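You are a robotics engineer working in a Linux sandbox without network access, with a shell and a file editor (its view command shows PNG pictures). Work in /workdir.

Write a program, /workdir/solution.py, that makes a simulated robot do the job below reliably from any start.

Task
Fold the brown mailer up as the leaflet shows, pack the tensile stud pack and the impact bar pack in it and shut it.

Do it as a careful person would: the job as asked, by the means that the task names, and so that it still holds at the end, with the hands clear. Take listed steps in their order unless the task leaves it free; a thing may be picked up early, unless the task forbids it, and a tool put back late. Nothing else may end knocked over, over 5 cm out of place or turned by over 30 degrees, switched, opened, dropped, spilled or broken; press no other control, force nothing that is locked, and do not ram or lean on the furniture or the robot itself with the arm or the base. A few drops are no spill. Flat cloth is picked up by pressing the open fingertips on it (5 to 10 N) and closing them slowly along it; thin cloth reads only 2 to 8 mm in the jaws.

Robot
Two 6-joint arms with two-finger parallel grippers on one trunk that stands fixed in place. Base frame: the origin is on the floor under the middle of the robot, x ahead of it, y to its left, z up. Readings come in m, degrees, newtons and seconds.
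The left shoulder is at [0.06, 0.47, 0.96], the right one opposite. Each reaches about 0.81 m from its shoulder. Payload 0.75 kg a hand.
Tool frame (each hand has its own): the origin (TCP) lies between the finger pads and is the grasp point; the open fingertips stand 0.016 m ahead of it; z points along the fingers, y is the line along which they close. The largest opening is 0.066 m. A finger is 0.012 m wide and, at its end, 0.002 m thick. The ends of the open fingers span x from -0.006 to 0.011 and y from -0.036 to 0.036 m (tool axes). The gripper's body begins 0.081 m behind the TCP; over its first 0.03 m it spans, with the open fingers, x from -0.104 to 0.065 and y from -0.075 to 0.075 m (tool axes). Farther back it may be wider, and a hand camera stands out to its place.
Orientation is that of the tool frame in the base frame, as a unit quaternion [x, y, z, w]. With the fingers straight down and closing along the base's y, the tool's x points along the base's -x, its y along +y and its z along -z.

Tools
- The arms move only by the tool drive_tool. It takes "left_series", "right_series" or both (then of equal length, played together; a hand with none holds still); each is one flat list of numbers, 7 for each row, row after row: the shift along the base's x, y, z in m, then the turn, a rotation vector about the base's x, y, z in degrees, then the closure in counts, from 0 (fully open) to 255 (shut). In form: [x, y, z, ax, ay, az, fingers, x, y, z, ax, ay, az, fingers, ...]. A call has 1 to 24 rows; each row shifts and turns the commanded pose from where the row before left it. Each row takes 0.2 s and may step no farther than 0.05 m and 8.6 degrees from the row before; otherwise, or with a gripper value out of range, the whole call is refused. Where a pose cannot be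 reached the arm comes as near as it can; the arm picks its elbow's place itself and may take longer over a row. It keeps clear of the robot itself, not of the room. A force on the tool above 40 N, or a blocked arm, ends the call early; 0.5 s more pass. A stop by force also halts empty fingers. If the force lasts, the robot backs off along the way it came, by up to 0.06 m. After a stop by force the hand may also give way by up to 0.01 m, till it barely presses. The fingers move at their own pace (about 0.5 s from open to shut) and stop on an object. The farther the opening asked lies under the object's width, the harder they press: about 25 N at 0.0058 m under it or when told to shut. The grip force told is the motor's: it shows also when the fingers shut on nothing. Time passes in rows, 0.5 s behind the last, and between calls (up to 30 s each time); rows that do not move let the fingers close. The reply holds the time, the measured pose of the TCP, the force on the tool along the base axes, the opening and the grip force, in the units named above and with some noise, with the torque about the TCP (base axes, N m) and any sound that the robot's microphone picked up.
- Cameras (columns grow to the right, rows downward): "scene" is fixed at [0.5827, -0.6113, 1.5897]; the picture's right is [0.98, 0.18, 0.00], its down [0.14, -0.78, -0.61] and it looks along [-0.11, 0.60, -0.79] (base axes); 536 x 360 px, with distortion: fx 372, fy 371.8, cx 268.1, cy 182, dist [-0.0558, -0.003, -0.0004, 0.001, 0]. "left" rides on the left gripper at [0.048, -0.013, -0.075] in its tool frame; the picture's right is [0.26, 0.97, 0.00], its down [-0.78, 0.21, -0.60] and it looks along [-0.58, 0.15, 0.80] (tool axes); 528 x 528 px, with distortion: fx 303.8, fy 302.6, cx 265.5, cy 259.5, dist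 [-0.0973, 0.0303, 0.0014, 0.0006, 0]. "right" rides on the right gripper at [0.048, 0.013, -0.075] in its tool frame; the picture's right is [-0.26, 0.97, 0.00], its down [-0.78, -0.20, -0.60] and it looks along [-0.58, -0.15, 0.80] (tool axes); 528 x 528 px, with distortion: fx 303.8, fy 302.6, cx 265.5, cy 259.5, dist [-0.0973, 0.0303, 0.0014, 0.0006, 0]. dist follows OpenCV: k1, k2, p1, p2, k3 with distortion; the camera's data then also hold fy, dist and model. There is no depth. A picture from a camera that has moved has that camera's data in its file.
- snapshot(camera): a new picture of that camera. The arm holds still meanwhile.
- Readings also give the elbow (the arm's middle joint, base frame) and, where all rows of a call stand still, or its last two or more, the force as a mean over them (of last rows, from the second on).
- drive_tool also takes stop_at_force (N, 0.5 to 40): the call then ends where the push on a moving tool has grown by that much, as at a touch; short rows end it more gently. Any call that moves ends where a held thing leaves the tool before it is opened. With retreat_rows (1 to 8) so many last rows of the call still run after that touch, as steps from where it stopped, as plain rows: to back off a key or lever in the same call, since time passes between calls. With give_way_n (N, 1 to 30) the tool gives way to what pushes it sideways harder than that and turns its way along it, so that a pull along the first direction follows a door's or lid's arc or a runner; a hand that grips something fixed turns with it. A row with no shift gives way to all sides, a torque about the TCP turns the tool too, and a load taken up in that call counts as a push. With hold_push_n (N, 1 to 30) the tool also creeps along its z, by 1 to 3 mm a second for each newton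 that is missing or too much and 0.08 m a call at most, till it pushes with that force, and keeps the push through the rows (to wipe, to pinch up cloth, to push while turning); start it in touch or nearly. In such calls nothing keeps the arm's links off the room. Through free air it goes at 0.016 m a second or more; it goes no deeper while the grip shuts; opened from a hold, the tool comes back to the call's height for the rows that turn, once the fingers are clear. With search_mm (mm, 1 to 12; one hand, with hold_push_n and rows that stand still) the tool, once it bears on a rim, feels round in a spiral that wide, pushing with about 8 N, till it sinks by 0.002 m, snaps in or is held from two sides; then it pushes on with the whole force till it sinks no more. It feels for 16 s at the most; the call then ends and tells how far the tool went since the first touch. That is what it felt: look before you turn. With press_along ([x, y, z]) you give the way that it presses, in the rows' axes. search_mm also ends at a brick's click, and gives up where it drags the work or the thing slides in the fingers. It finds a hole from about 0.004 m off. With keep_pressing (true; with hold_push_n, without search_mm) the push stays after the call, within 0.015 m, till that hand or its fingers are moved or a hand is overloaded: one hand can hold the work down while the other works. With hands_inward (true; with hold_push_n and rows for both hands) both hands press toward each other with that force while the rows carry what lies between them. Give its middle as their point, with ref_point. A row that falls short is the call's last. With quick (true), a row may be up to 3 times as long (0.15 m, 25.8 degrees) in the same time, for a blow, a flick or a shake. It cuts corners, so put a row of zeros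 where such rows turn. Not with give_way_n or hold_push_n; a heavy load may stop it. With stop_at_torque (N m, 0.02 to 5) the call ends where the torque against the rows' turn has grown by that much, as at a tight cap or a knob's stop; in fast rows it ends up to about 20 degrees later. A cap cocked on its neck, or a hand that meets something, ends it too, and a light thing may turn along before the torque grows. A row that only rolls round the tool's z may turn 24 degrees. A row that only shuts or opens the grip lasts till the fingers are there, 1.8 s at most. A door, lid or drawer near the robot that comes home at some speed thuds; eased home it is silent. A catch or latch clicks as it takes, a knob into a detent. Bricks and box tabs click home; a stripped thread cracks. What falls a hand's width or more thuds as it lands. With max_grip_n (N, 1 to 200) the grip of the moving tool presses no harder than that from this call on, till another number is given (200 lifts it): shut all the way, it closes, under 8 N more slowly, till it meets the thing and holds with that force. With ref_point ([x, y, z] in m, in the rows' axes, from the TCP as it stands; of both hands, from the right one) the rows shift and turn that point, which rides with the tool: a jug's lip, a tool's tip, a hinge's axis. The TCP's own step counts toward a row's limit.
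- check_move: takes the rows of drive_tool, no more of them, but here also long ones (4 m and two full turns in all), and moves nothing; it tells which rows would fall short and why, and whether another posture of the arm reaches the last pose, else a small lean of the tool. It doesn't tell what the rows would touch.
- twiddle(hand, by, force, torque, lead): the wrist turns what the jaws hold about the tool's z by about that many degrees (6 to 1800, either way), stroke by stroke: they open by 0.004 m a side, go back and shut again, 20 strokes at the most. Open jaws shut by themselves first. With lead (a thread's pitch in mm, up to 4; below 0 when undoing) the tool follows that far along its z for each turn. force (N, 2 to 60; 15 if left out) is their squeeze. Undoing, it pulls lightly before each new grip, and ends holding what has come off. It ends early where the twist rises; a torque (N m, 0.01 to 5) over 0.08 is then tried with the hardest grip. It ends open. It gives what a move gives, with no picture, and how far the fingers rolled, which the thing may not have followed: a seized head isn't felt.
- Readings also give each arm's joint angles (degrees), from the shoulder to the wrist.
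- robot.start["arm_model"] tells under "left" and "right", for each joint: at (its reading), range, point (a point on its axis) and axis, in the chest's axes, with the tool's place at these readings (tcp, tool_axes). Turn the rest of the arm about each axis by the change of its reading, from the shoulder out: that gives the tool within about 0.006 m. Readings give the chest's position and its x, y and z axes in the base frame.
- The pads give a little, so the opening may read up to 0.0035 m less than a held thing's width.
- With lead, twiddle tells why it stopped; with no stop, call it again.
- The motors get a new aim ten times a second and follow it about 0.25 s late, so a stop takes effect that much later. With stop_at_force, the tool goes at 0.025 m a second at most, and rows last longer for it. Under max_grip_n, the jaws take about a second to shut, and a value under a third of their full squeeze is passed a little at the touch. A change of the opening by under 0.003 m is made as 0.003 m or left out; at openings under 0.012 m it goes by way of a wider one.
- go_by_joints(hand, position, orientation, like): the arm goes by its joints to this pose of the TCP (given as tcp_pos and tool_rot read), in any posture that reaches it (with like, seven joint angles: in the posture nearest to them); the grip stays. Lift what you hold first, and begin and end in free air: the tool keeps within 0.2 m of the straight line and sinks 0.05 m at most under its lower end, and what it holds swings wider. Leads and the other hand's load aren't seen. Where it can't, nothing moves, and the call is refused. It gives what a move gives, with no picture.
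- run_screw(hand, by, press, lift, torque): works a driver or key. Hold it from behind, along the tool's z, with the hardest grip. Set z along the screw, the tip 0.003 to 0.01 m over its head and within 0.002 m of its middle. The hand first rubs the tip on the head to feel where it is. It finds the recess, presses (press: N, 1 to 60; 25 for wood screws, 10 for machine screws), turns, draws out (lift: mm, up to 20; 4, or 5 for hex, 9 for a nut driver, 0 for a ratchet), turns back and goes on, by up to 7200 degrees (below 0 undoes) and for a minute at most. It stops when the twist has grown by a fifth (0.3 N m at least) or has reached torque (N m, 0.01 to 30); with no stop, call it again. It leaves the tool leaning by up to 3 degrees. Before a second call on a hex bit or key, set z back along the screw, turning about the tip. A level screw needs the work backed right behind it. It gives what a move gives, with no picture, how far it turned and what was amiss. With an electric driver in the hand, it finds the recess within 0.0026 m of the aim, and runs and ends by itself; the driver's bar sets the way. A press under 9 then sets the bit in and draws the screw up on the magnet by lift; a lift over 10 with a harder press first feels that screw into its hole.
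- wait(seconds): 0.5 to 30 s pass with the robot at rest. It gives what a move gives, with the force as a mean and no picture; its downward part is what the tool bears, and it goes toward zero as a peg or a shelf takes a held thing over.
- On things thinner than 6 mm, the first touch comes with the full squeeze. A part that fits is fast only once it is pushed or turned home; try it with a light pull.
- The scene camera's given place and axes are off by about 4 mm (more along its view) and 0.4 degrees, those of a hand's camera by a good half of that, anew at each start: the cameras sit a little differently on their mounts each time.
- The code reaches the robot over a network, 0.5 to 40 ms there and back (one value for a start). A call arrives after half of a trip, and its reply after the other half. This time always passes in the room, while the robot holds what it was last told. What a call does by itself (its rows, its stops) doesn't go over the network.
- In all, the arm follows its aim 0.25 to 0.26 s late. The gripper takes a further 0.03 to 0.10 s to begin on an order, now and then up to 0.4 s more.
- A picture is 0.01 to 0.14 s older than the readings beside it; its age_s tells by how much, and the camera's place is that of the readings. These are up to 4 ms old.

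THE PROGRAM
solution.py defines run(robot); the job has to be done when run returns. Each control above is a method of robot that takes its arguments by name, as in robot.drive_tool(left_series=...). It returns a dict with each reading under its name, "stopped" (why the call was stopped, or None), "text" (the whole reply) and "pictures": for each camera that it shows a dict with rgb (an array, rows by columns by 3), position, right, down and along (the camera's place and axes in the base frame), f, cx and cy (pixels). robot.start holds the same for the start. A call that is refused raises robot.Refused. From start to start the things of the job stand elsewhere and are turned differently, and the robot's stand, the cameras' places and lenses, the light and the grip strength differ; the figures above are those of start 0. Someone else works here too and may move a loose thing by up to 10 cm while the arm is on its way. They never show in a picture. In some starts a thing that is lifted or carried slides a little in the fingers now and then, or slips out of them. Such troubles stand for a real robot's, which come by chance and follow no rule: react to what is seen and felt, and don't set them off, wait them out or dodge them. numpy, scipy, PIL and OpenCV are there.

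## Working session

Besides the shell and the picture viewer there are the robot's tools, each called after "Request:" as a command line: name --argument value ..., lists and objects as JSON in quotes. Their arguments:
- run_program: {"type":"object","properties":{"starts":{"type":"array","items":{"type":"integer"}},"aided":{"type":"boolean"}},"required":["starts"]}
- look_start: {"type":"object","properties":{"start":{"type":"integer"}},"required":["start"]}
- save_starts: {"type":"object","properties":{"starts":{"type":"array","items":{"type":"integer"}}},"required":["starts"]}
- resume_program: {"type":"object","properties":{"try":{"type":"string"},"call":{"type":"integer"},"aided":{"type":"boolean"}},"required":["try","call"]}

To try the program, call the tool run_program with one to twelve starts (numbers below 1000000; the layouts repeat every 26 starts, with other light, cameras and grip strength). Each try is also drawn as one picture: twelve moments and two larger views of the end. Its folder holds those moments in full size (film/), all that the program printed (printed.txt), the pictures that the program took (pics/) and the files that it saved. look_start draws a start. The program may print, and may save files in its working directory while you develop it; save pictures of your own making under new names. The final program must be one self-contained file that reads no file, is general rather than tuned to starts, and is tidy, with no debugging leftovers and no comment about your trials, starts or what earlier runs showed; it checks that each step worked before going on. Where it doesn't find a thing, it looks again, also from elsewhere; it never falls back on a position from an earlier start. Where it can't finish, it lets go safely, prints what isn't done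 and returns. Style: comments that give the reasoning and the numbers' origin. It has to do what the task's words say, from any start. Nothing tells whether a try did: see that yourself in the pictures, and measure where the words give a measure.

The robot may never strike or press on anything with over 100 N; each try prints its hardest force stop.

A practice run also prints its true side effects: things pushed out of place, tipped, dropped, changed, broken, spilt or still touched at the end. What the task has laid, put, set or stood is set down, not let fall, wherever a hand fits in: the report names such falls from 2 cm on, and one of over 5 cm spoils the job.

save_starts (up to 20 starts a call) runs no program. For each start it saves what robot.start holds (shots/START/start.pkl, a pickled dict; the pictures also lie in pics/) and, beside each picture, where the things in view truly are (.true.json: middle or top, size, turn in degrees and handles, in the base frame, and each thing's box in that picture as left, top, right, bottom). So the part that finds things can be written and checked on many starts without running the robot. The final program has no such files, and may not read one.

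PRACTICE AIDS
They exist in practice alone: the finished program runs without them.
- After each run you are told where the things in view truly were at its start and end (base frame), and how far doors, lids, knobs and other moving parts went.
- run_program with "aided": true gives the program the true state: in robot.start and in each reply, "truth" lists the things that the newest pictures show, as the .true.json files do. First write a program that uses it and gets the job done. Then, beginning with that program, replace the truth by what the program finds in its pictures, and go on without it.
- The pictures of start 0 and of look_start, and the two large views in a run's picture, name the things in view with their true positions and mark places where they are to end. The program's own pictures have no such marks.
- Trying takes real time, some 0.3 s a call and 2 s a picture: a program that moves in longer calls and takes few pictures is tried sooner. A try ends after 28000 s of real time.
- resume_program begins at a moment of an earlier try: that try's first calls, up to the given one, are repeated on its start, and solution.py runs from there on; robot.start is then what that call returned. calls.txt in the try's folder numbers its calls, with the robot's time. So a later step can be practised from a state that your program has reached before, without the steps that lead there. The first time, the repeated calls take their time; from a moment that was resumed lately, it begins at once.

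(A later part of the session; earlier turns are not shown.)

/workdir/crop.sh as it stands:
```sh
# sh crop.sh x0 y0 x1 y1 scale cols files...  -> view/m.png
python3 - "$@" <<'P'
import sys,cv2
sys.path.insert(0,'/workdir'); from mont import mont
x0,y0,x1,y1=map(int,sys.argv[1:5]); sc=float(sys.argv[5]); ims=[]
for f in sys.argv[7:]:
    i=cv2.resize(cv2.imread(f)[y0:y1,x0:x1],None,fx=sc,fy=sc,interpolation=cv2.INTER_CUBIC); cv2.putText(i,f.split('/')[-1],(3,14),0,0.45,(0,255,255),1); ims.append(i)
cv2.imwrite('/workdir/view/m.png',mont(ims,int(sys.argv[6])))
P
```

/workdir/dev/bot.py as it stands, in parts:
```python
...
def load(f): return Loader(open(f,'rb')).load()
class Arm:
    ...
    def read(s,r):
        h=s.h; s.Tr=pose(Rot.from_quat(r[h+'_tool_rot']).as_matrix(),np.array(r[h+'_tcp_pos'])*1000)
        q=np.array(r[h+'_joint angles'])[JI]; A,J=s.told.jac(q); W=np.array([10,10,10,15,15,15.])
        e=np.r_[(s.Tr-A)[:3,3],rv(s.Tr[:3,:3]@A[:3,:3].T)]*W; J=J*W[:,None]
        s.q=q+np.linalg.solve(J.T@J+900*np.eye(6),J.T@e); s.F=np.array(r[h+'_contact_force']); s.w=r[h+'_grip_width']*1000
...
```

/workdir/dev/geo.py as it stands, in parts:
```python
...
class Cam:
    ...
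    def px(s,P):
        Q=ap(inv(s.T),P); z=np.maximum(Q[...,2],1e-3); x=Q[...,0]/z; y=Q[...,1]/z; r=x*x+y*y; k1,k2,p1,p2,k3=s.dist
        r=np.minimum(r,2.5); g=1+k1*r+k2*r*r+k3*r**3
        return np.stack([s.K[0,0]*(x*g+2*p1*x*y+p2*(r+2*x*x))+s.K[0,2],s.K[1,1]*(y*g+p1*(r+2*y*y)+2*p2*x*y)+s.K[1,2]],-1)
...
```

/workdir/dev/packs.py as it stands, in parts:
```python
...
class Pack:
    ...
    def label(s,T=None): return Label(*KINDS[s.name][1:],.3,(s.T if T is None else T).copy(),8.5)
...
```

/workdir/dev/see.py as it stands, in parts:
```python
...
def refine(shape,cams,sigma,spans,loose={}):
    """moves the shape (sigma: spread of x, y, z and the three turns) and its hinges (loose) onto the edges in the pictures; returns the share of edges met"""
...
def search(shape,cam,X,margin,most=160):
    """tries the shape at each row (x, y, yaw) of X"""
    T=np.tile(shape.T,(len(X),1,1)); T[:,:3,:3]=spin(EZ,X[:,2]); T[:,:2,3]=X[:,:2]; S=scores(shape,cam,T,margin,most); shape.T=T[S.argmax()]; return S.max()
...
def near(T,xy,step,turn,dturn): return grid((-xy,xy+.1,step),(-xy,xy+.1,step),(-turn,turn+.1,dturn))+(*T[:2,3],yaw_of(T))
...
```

```bash
cd /workdir; cat dev/see.py; cat lg.sh sum.sh; ls runs | tail -15
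```

```text
def border(poly,step,hole=False):
    """points along a polygon's sides, and their outward normals"""
    poly=np.asarray(poly,float); sg=np.sign(cv2.contourArea(poly.astype(np.float32),True))*(-1 if hole else 1); out=[]
    for a,b in zip(poly,np.roll(poly,-1,0)):
        t=unit(b-a); k=max(1,round(np.linalg.norm(b-a)/step)); out+=[(*(a+(b-a)*(i+.5)/k),0,sg*t[1],-sg*t[0],0) for i in range(k)]
    return np.array(out)
def blank_outline():
    E=[np.c_[e,np.full(len(e),i)] for i,p in enumerate(PANELS.values()) for e in[border(p['poly'],5)]]+[np.c_[e,np.zeros(len(e))] for p in SLOTS for e in[border(p,5,True)]]; E=np.vstack(E)
    E=E[~((abs(E[:,0])>221)&(abs(abs(E[:,1])-32.5)<15))]; return E[:,:3],E[:,3:6],E[:,6].astype(int)
OUTLINE=blank_outline(); SHEET=np.full((700,700),-1,np.int32)
for i_,p_ in [*enumerate(p['poly'] for p in PANELS.values()),*((-1,p) for p in SLOTS)]: cv2.fillPoly(SHEET,[np.round(p_+350).astype(np.int32)],i_)
def lineage(n): return [] if n=='base' else [n]+lineage(PANELS[n]['parent'])
MOVES=np.array([[h in lineage(n) for h in HINGES] for n in NAMES])
def first_hit(T,eye,D):
    """the nearest panel along each ray, and the multiple of D at which it is met"""
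    o=np.einsum('pji,pj->pi',T[:,:3,:3],eye-T[:,:3,3]); d=D@T[:,:3,:3]; t=-o[:,2:]/np.where(abs(d[...,2])<1e-9,1e-9,d[...,2]); uv=np.clip(o[:,None,:2]+t[...,None]*d[...,:2]+350.5,0,699).astype(int)
    t=np.where((t>0)&(SHEET[uv[...,1],uv[...,0]]==np.arange(len(T))[:,None]),t,np.inf); return t.argmin(0),t.min(0)
def finger_mask(cam,mount,w):
    """the pixels that the hand's own fingers leave free"""
    m=np.ones((528,528),np.uint8); E=np.array([(x,y,z) for z,xs,t in((17,(-1,10.5),3),(-12,(-13,16),14),(-48,(-28,24),28),(-75,(-28,24),28)) for x in xs for y in(-1,t)])
    P=(E[:,None,None]+(E-E[:,None])[:,:,None]*np.linspace(0,1,9)[:,None]).reshape(-1,3)+EY*w/2
    for sy in(1,-1):
        Q=ap(inv(mount),P*(1,sy,1)); Q=Q[Q[:,2]>.5*np.hypot(Q[:,0],Q[:,1])]; cv2.fillConvexPoly(m,cv2.convexHull(cam.px(ap(cam.T,Q)).astype(np.int32)),0)
    return cv2.erode(m,np.ones((15,15),np.uint8))
def hue_of(C,tint): return C@tint/(C.mean(-1)+8)
class Outline:
    def likeness(s,inside,outside): return (hue_of(inside,s.tint)-hue_of(outside,s.tint))/s.contrast
class Shape(Outline):
    """a flat rectangle that stands out by its tint, a mix of red, green and blue that is higher inside than outside"""
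    hinges=()
    def __init__(s,size,tint,contrast,T=np.eye(4),lift=0.):
        E=border(np.array([(-1,-1),(1,-1),(1,1),(-1,1)])*size[:2]/2,max(2.5,size[1]/20)); s.P=E[:,:3]+EZ*lift; s.N=E[:,3:]; s.T=T; s.tint=np.array(tint,np.float32); s.contrast=contrast; s.ang={}
    def edges(s,cam,only=None): return ap(s.T,s.P),s.N@s.T[:3,:3].T,np.ones(len(s.P),bool),np.zeros((len(s.P),0,3))
class Label(Shape):
    """a pack's white label on its coloured top"""
    def likeness(s,inside,outside): return np.minimum(np.log((inside.min(-1)+8)/(outside.min(-1)+8))/.5,-hue_of(outside,s.tint)/.3)
class Mailer(Outline):
    hinges=HINGES; tint=np.array([1,-.5,-.5],np.float32); contrast=.16; hidden=()
    def __init__(s,T,ang): s.T=T; s.ang=ang
    def edges(s,cam,only=None):
        """the visible panel edges: points, outward directions square to the line of sight, whether they are on the silhouette, and their motion per degree of each hinge"""
        T=np.array(list(panel_poses(s.T,s.ang).values())); P,N,k=OUTLINE; eye=cam.T[:3,3]
        i=MOVES[k,HINGES.index(only)] if only else ~MOVES[:,[HINGES.index(n) for n in s.hidden]].any(1)[k]; P,N,k=P[i],N[i],k[i]
        R=T[k,:3,:3]; P=np.einsum('nij,nj->ni',R,P)+T[k,:3,3]; N=np.einsum('nij,nj->ni',R,N); up=R[:,:,2]; D=P-eye; far=np.linalg.norm(D,axis=1); out=np.cross(np.cross(N,up),D); out/=np.linalg.norm(out,axis=1)[:,None]+1e-9
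        out*=np.sign((out*N).sum(1))[:,None]; gap=np.maximum(3,2.5*far/cam.K[0,0])[:,None]; (a,ta),(c,tc)=first_hit(T,eye,D-out*gap),first_hit(T,eye,D+out*gap); rim=np.isinf(tc)
        alike=abs((T[c,:3,2]*up).sum(1))>.94; ok=(a==k)&np.isfinite(ta)&(rim|(((tc-1)*far>-6)&~(alike&((tc-1)*far<12))))
        P=P+up*np.sign((out*up).sum(1))[:,None]*THICK/2; axis=np.einsum('hij,hj->hi',T[1:,:3,:3],[PANELS[h]['axis'] for h in HINGES]); at=np.array([ap(t,PANELS[h]['at']) for t,h in zip(T[1:],HINGES)])
        return P[ok],out[ok],rim[ok],np.cross(axis,P[ok,None]-at)*np.radians(MOVES[k[ok]][...,None]*1.)
def smooth(cam):
    if not hasattr(cam,'soft'): cam.soft=cv2.GaussianBlur(cam.rgb.astype(np.float32),(0,0),.7)
    return cam.soft
def in_view(cam,P):
    u=cam.px(P); ok=(u>4).all(-1)&(u<np.array(cam.size)-5).all(-1)&((P-cam.T[:3,3])@cam.T[:3,2]>20)&(P[...,0]>165)
    if cam.free is not None: v=np.clip(u,0,527).astype(int); ok&=cam.free[v[...,1],v[...,0]]>0
    return ok
def sights(shape,cam,only=None):
    """the edges that the camera sees: where, which way is outward in the picture, and pixels outward for each mm of motion"""
    P,N,rim,J=shape.edges(cam,only); ok=in_view(cam,P)
    if len(cam.arms):
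        D=P-cam.T[:3,3]; far=np.linalg.norm(D,axis=1)[:,None]; C=cam.arms[:,:3]-cam.T[:3,3]; t=D@C.T/far; ok&=~((t>0)&(t<far)&((C*C).sum(1)-t*t<cam.arms[:,3]**2)).any(1)
    P,N,rim,J=P[ok],N[ok],rim[ok],J[ok]
    if not len(P): return None
    u=cam.px(P); G=np.stack([cam.px(P+e)-u for e in np.eye(3)],1); along=np.cross(N,shape.T[:3,2] if not shape.hinges else P-cam.T[:3,3]); t=np.einsum('ni,nij->nj',along,G); n=t[:,::-1]*(1,-1)/(np.linalg.norm(t,axis=1)[:,None]+1e-9)
    n*=np.sign(np.einsum('ni,nij,nj->n',N,G,n))[:,None]; g=np.einsum('nij,nj->ni',G,n)
    return dict(u=u,n=n,rim=rim,J=np.c_[g,np.radians(np.cross(P-shape.T[:3,3],g)),np.einsum('nhi,ni->nh',J,g)])
def profiles(shape,cam,span,only=None):
    """looks across each edge, span pixels either way: how much like an edge each place is (0 to 1), and how steep"""
    m=sights(shape,cam,only)
    if m is None: return None
    rim=m['rim'][:,None]; o=np.arange(-span-2.5,span+2.51,.5); C=samp(smooth(cam),m['u'][:,None]+o[:,None]*m['n'][:,None]); L=C.mean(2)+8; tint=C@shape.tint; hue=tint/L
    like=np.where(rim,(hue[:,:-10]-hue[:,10:])/shape.contrast,abs(np.log(L[:,1:-9]/L[:,9:-1]))/.2*(np.minimum(hue[:,:-10],hue[:,10:])>.08))
    steep=np.where(rim,tint[:,4:-6]-tint[:,6:-4],abs(L[:,4:-6]-L[:,6:-4]))/np.maximum(L[:,:-10],L[:,10:])
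    return dict(m,o=o[5:-5],like=np.clip(like,0,1),steep=steep)
def matches(shape,cam,span):
    m=profiles(shape,cam,span)
    if m is None: return None
    g=m['steep']*(m['like']>.5); k=(g*(1-.5*(m['o']/span)**2)).argmax(1); i=np.arange(len(k)); j=np.clip(k,1,g.shape[1]-2); a,b,c=(m['steep'][i,j+d] for d in(-1,0,1))
    m['d']=m['o'][j]+.5*np.clip((a-c)/(2*(a-2*b+c)-1e-9),-1,1); m['ok']=g[i,k]>0; return m
def refine(shape,cams,sigma,spans,loose={}):
    """moves the shape (sigma: spread of x, y, z and the three turns) and its hinges (loose) onto the edges in the pictures; returns the share of edges met"""
    S=np.r_[sigma,[loose.get(h,1e-3) for h in shape.hinges]]+1e-3; x=np.zeros(len(S)); M=[]
    for span in spans:
        M=[m for m in(matches(shape,c,span) for c in cams) if m]
        if not M: shape.count=shape.seen=0; return 0.
        get=lambda k:np.concatenate([m[k] for m in M]); J,d,ok=get('J'),get('d'),get('ok'); w0=ok*np.where(get('rim'),1,.4)/max(1,span/4)**2/4
        dx=np.zeros(len(S))
        for k in range(6):
            w=w0/(1+((d-J@dx)/max(.6,span/(2+k)))**2); H=(J.T*w)@J+np.diag(S**-2); dx=np.linalg.solve(H,(J.T*w)@d-x/S**2)
        x+=dx; shape.T=pose(rot(dx[3:6])@shape.T[:3,:3],shape.T[:3,3]+dx[:3]); shape.ang.update({h:shape.ang[h]+v for h,v in zip(shape.hinges,dx[6:])})
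    e=d-J@dx; shape.met=ok&(abs(e)<1.5); shape.M=M; shape.cov=np.linalg.inv(H); shape.spread=np.sqrt(np.diag(shape.cov)); rim=get('rim'); shape.count=(shape.met&rim).sum(); shape.seen=rim.sum(); return shape.count/max(rim.sum(),20)
def support(shape,cams,only=None,span=1.):
    M=[m for m in(profiles(shape,c,span,only) for c in cams) if m]
    return sum((np.minimum(m['like'],np.clip(m['steep']/np.where(m['rim'],.035,.04)[:,None],0,1)).max(1)-.4).sum() for m in M)
def scan(shape,cams,hinge,lo,hi,step=2.,spread=25.):
    """tries a hinge through a range of angles and keeps the one that the pictures bear out best"""
    t0=shape.ang[hinge]; A=np.arange(lo,hi+.1,step); S=[]
    for t in A: shape.ang[hinge]=t; S.append(support(shape,cams,hinge)-((t-t0)/spread)**2)
    shape.ang[hinge]=A[np.argmax(S)]; return max(S)
def scores(shape,cam,T,margin,most):
    """how well the shape's silhouette, as the camera sees it now, fits the picture at each of the poses T"""
    P,N,rim,_=shape.edges(cam); i=np.where(rim)[0]; i=i[np.linspace(0,len(i)-1,min(most,len(i))).astype(int)]; Q=ap(inv(shape.T),np.stack([P[i]-N[i]*margin,P[i]+N[i]*margin])); S=[]
    for t in np.array_split(T,len(T)//1500+1):
        W=Q.reshape(-1,3)@np.swapaxes(t[:,:3,:3],1,2)+t[:,None,:3,3]; v=samp(smooth(cam),cam.px(W)).reshape(len(t),2,-1,3); ok=in_view(cam,W).reshape(len(t),2,-1).all(1)
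        S.append((np.clip(shape.likeness(v[:,0],v[:,1]),-.5,1)*ok).mean(1))
    return np.concatenate(S)
def search(shape,cam,X,margin,most=160):
    """tries the shape at each row (x, y, yaw) of X"""
    T=np.tile(shape.T,(len(X),1,1)); T[:,:3,:3]=spin(EZ,X[:,2]); T[:,:2,3]=X[:,:2]; S=scores(shape,cam,T,margin,most); shape.T=T[S.argmax()]; return S.max()
def grid(*R): return np.stack(np.meshgrid(*[np.arange(*r) for r in R]),-1).reshape(-1,len(R)).astype(float)
def flat(xy,yaw=3.): return (xy,xy,0,0,0,yaw)
def flat_blank(T): return Mailer(T.copy(),dict.fromkeys(HINGES,0.))
def near(T,xy,step,turn,dturn): return grid((-xy,xy+.1,step),(-xy,xy+.1,step),(-turn,turn+.1,dturn))+(*T[:2,3],yaw_of(T))
def sight_blank(cam,B):
    """the flat blank as a camera of uncertain aim sees it"""
    turns=grid((-10.5,11,1.5),(-10.5,11,1.5),(-12,13,3)); R=Rot.from_rotvec(turns@cam.T[:3,:3].T,degrees=True).as_matrix(); eye=cam.T[:3,3]
    T=np.tile(B,(len(R),1,1)); T[:,:3,:3]=R@B[:3,:3]; T[:,:3,3]=eye+R@(B[:3,3]-eye); S=scores(flat_blank(B),cam,T,8,140)
    for _ in range(4):
        i=S.argmax(); M=flat_blank(T[i]); M.cam=cam; S[(abs(turns-turns[i])<(3.1,3.1,6.1)).all(1)]=-1
        if refine(M,[cam],(20,20,20,4,4,4),(18,12,9,6,4,3,2,2))>.7 and M.count>60: return M
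SIGMA=np.r_[1,1,1,3,3,3,2.5,2.5,2.5,.25,.25,.25,4,4,3,.35,.35]
def calibrate(arms,views,B,spread=(30,30,10,3)):
    """joint offsets, camera mounts and stands of both arms, and the blank's pose, that agree best with all the views"""
    W=[np.linalg.inv(np.linalg.cholesky(M.cov[:6,:6]+np.diag([.4,.4,.4,.1,.1,.1])**2)) for M in views]; n=len(SIGMA)
    def unpack(x): return {h:(v[:6],pose(rot(v[9:12]),v[6:9])@arms[h].HE,pose(p=v[12:15])@about(SH[h],(*v[15:],0))) for h,v in zip(HANDS,(x[:n],x[n:2*n]))},pose(rot(EZ*x[-1])@B[:3,:3],B[:3,3]+x[-4:-1])
    def misfit(x):
        A,X=unpack(x); out=[]
        for M,w in zip(views,W):
            h=M.cam.name; off,mount,stand=A[h]; T=M.cam.T@inv(stand@arms[h].told.fk(M.cam.q+off)@mount)@X; out.append(w@np.r_[(T-M.T)[:3,3],rv(T[:3,:3]@M.T[:3,:3].T)])
        return np.r_[np.concatenate(out),x/np.r_[SIGMA,SIGMA,spread]]
    x=least_squares(misfit,np.zeros(2*n+4),loss='soft_l1',f_scale=2.).x; return *unpack(x),np.linalg.norm(misfit(x)[:6*len(views)].reshape(-1,6),axis=1)
# sh lg.sh [dir] : compact log
d=${1:-$(ls -d /workdir/runs/* | tail -1)}; sed 's/ raw [0-9]* [0-9]*//; s/  */ /g; s/\[ /[/g; s/\. / /g; s/\.\]/]/g; s/ w=[0-9]* [lr] tip//' $d/log.txt | cut -c1-${2:-150}
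# sum.sh N : one line per step for the last N runs
for d in $(ls -d /workdir/runs/* | tail -${1:-1}); do echo "$(basename $d): $(grep -E '^=====' $d/log.txt | awk '{printf "%s ", $2}')| $(grep -E '^(DONE|GAVE)' $d/log.txt | tail -1 | tr -d "',:" | cut -c1-${2:-60})"; grep -E '^(STOP|FAILED)' $d/log.txt | sed 's/File "[^"]*", //g; s/[^ ]*solution.py", //g; s/line [0-9]*, in //g' | cut -c1-150 | sed 's/^/    /'; done
097_start38
098_start38
099_start38
100_start53
100_start54
100_start55
100_start56
100_start58
100_start60
100_start61
100_start62
100_start63
100_start67
100_start69
100_start72
```

```bash
cd /workdir; for s in 63 69 60; do echo == $s; sh lg.sh runs/100_start$s 200 | head -30; done; ls runs/100_start63 runs/100_start63/pics | head -80
```

```text
== 63
mat [391 244] -45 board 0.96 [600 -103] 112
views 18 unmoved 0.97 [0.03 -0.17]
cal [1 1.5 1.5] [357.2 145.5 741.9] -77.7 [2.2 -0.5 0.5]
 left [0.2 -0.6 -0.3 -0.4 -0.5 0.7] [-0.6 0.1 -0.2] [-0 0.8 0 ]
 right [-0.3 0.6 -0.5 0.5 0.6 -4.4] [0.5 -0.1 0.1] [0 -0.3 0 ]
mat [399 246] -45 board 0.95 [607 -102] 112
 see ten 1 0.71 [649 -82 756] -69.0 0 err [0.9 -1.5 0.8] 0.1 in box [284 240 15] 9
 see imp 1 0.00 [559 -116 756] -69.0 0 err [133.5 -143.5 -9 ] -74.0 in box [299 145 15] 9
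 see imp 2 0.00 [559 -116 756] -69.0 0 err [254 -210 -9] 29.0 in box [299 145 15] 9
STOPPED line 1180, in main line 1177, in begin line 1083, in see_pack
== 69
mat [391 252] -45 board 0.84 [602 -85] 53
views 18 unmoved 0.93 [-0.03 0.03]
cal [1.1 1.4 1.5] [335.5 151 741.4] -70.9 [1.5 -2 0 ]
 left [0.1 -0 -0.2 -0.5 0.3 -0.1] [1.1 -2 -0.5] [-0 0.1 0 ]
 right [1.9 0.6 -0.1 -6 -0.7 -2 ] [-1.3 2.2 0.5] [-0.1 -0.2 0 ]
mat [397 246] -45 board 0.80 [609 -90] 53
 see ten 1 0.62 [645 -115 756] -128.0 0 err [1.7 -2.2 0.4] 0.2 in box [355 207 15] -57
 see imp 1 0.00 [569 -56 756] -128.0 0 err [-53.6 -76.1 -9.5] -38.1 in box [274 154 15] -57
 see imp 2 0.00 [569 -56 756] -128.0 0 err [-291 -325 -9.5] -12.0 in box [274 154 15] -57
STOPPED line 1180, in main line 1177, in begin line 1083, in see_pack
== 60
mat [406 119] -45 board 0.90 [641 -209] 89
views 18 unmoved 0.98 [-0.19 0.03]
cal [1 1.4 1.9] [312.9 74.4 742.5] -27.4 [-4.1 -0.6 1.1]
 left [-0.6 -0.2 -0.2 2.1 1.7 -0.5] [0.6 1.2 -0.1] [-0.3 0.2 0 ]
 right [-0.1 -0.5 -0.2 0.5 1.5 -1.1] [-0.3 -1.1 -0 ] [-0 0.4 0 ]
mat [389 114] -45 board 0.92 [626 -211] 89
 see ten 1 1.00 [583 -206 756] 89.0 0 err [-4 -1.4 1.4] -0.3 in box [365 -130 15] -64
 see imp 1 0.72 [679 -208 756] 89.0 0 err [-3.9 -1 1.5] -0.1 in box [451 -88 15] -64
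88 look 0.93 685 err [-3.4 -2.4] -0.3 {}
MARK ready ten call 88 t 182
===== ready ten 0
 see ten 0 0.82 [583 -206 756] 89.0 0 err [-4 -0.7 1.4] -0.4 in box [365 -130 15] -64
 see imp 0 0.56 [679 -208 756] 89.0 0 err [-3.7 -0.6 1.6] -0.1 in box [451 -88 15] -64
move in tensile stud pack 28 {'finger': 4, 'body': 0} [373 51 751] -85
DONE ready ten {'back': 0, 'front': 0, 'lid': 0}
MARK ready imp call 95 t 192
===== ready imp 0
 see imp 0 0.54 [679 -208 756] 89.0 0 err [-4.1 -0.9 1.6] 0.4 in box [451 -88 15] -64
 see ten 0 1.00 [583 -206 756] 89.0 0 err [-4.1 -1.4 1.4] -0.3 in box [365 -130 15] -64
move nudge impact bar pack 19 {'limit': 6} [634 -197 758] 57
108 above [499.2 -82.7 37.4] err [0.2 1.3 2.1] P [-1.3 -1.7 0.7] box [3 2 -1] -27.0 0
109 on [493.4 -88.2 15.8] err [-2 -2.4 -3.5] P [-0.5 0.4 -1.1] box [3 2 -1] -27.0 0
110 nudged [437.3 -116 10.2] err [-6.1 0.6 -5.8] P [-0.3 0.2 -1.2] box [3 2 -1] -27.0 0
 see imp 0 0.49 [635 -194 756] 49.0 0 err [-0.6 -3.6 1.6] 0.1 in box [405 -95 15] 76
 see imp 1 0.50 [635 -194 756] 49.0 0 err [-7 1.4 1.6] -0.5 in box [405 -95 15] 76
 see imp 2 0.50 [635 -194 756] 49.0 0 err [-7.5 1.1 1.6] -0.7 in box [405 -95 15] 76
FAILED line 1167, in <lambda> line 1106, in fetch line 1083, in see_pack
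132 look 0.94 692 err [-3.4 -2.4] -0.3 {}
MARK ready imp call 132 t 241
===== ready imp 1
runs/100_start63:
cal.pkl
calls.txt
film
film.png
log.txt
pack_81.pkl
pack_85.pkl
pack_89.pkl
pics
printed.txt
solution.py

runs/100_start63/pics:
000_left.json
000_left.png
000_right.json
000_right.png
000_scene.json
000_scene.png
004_scene.json
004_scene.png
009_left.json
009_left.png
014_left.json
014_left.png
019_left.json
019_left.png
023_left.json
023_left.png
028_left.json
028_left.png
036_left.json
036_left.png
041_left.json
041_left.png
045_left.json
045_left.png
050_left.json
050_left.png
060_right.json
060_right.png
065_right.json
065_right.png
069_right.json
069_right.png
074_right.json
074_right.png
077_right.json
077_right.png
082_right.json
082_right.png
087_right.json
087_right.png
091_right.json
091_right.png
096_right.json
096_right.png
098_scene.json
098_scene.png
099_scene.json
099_scene.png
102_right.json
102_right.png
103_scene.json
103_scene.png
106_right.json
106_right.png
107_scene.json
107_scene.png
110_right.json
110_right.png
```

```bash
cd /workdir; sh crop.sh 0 0 536 360 1.5 2 runs/100_start63/pics/098_scene.png runs/100_start63/pics/103_scene.png runs/100_start69/pics/099_scene.png runs/100_start69/pics/103_scene.png; ls runs/100_start69/pics | tail -12; ls runs/100_start60/pics | grep -E '^1[2-4]'
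```

```text
091_scene.json
091_scene.png
096_right.json
096_right.png
097_scene.json
097_scene.png
100_right.json
100_right.png
101_scene.json
101_scene.png
104_right.json
104_right.png
122_right.json
122_right.png
125_right.json
125_right.png
139_right.json
139_right.png
140_scene.json
140_scene.png
143_right.json
143_right.png
144_scene.json
144_scene.png
147_right.json
147_right.png[ WARN:0@0.030] global loadsave.cpp:275 findDecoder imread_('runs/100_start69/pics/099_scene.png'): can't open/read file: check file path/integrity
Traceback (most recent call last):
  File "<stdin>", line 5, in <module>
TypeError: 'NoneType' object is not subscriptable
```

View /workdir/view/m.png

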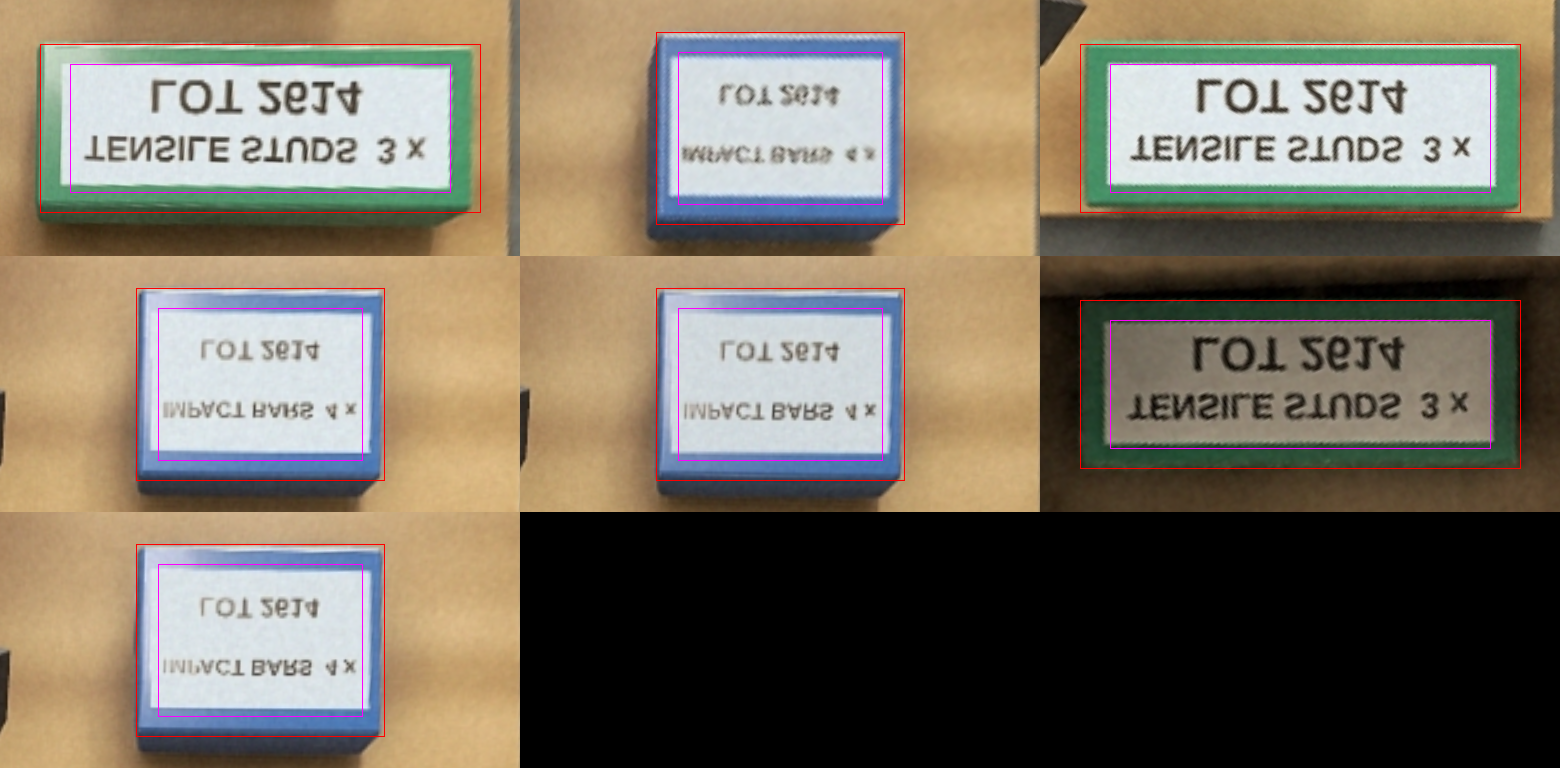

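```bash
cd /workdir; sh crop.sh 0 0 536 360 1.3 2 runs/100_start63/pics/098_scene.png runs/100_start63/pics/103_scene.png runs/100_start69/pics/091_scene.png runs/100_start69/pics/097_scene.png
```

```text
(no output)
```

View /workdir/view/m.png

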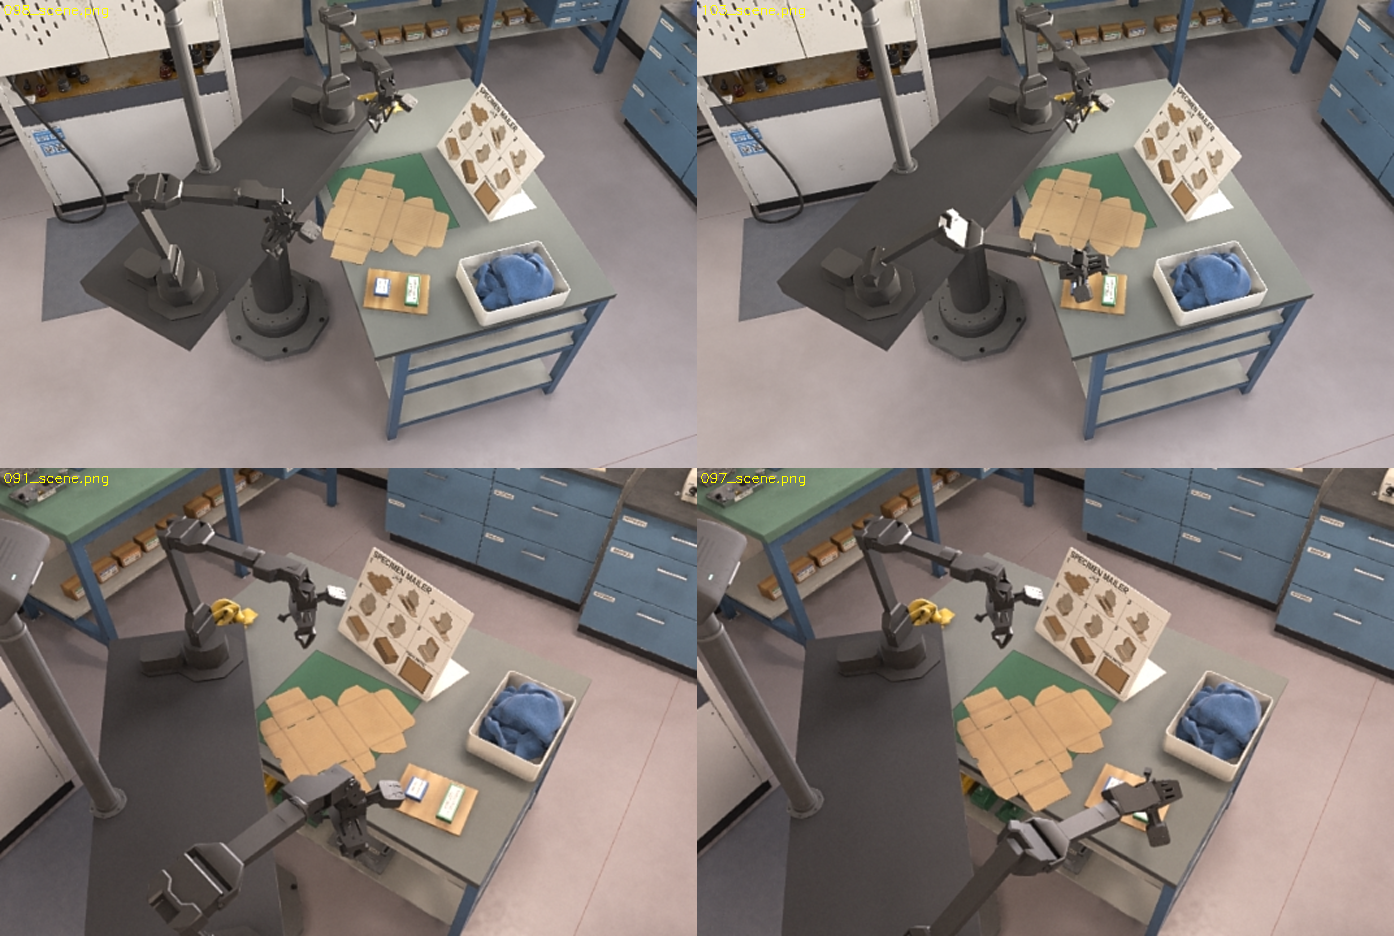

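```bash
cd /workdir; cat dev/off.py; cat > /tmp/p1.py <<'E'
exec(open('/workdir/dev/off.py').read())
import glob
ims=[]
for f in sorted(glob.glob('/workdir/runs/100_start60/pack_*.pkl'))[:8]:
    cam,name,T=load(f); P=Pack(name,T); L=P.label(); L.T[2,3]+=1.5
    search(L,cam,near(L.T,12,1.5,6,2),2.5,32); sh=refine(L,[cam],(5,5,.5,.3,.3,4),(5,3,2,2)); m=L.M[0]
    im=cv2.resize(cam.rgb,None,fx=4,fy=4,interpolation=cv2.INTER_CUBIC).copy()
    for u,ok,met,d,n in zip(m['u'],m['ok'],L.met,m['d'],m['n']):
        cv2.circle(im,tuple(((u+.5)*4).astype(int)),2,(0,255,0) if met else (255,255,0) if ok else (255,0,0),-1)
    c=(cam.px(L.T[:3,3])*4).astype(int); ims.append(cv2.getRectSubPix(im,(380,380),tuple(map(float,c)))); print(f[-12:],name,round(sh,2))
cv2.imwrite('/workdir/view/m.png',np.vstack([np.hstack(ims[:4]),np.hstack(ims[4:8])])[...,::-1])
E
OMP_NUM_THREADS=1 python3 /tmp/p1.py
```

```text
# offline helper: b = Bot on a saved start without a robot
import sys,pickle,json,os,time,numpy as np
os.makedirs('/tmp/dry',exist_ok=True); os.chdir('/tmp/dry')
for f in('geo','bot','plan2','ops','see','look','packs','stage','job'): exec(open(f'/workdir/dev/{f}.py').read())
def log(*a): print(*a)
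class Fake: pass
def bot(n=4):
    r=Fake(); r.start=pickle.load(open(f'/workdir/shots/{n}/start.pkl','rb')); b=Bot(r); b.ang={n:0. for n in HINGES}
    for h,a in b.A.items(): a.qd=Reach(a.ch)(PARK[h][None])[0][0]
    return b
def show(W):
    for w in W:
        z=-w.R[:,2]; print('   ',w.p.round(),'lean',round(np.degrees(np.arccos(z[2]))),'az',round(np.degrees(np.arctan2(z[1],z[0]))),'camx',w.R[:,0].round(1),'q',w.q.round(),w.low)
def truth(n):
    T={t['name']:t for t in json.load(open(f'/workdir/shots/{n}/pics/000_scene.true.json'))['things']}; m=T['brown mailer']
    return place(m['centre'][0]*1000,m['centre'][1]*1000,m['yaw']),[np.array(T[k]['centre'])*1000 for k in('tensile stud pack','impact bar pack')],T
def cost(b,h,S,**k): plan(b,h,S,'',avoid=(),strict=False,**k); return round(b.last)
def world(b,n):
    B,packs,T=truth(n); b.B0=B; surroundings(b,pickle.load(open('/workdir/dev/mats.pkl','rb'))[n%26],pose(rot(EZ*T['tensile stud pack']['yaw']),[*np.mean(packs,0)[:2],752])); return B,packs,T
pack_102.pkl tensile stud pack 1.0
pack_114.pkl impact bar pack 0.49
pack_118.pkl impact bar pack 0.5
pack_122.pkl impact bar pack 0.5
pack_136.pkl impact bar pack 0.74
pack_139.pkl tensile stud pack 1.0
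/pack_78.pkl tensile stud pack 1.0
/pack_82.pkl impact bar pack 0.72
```

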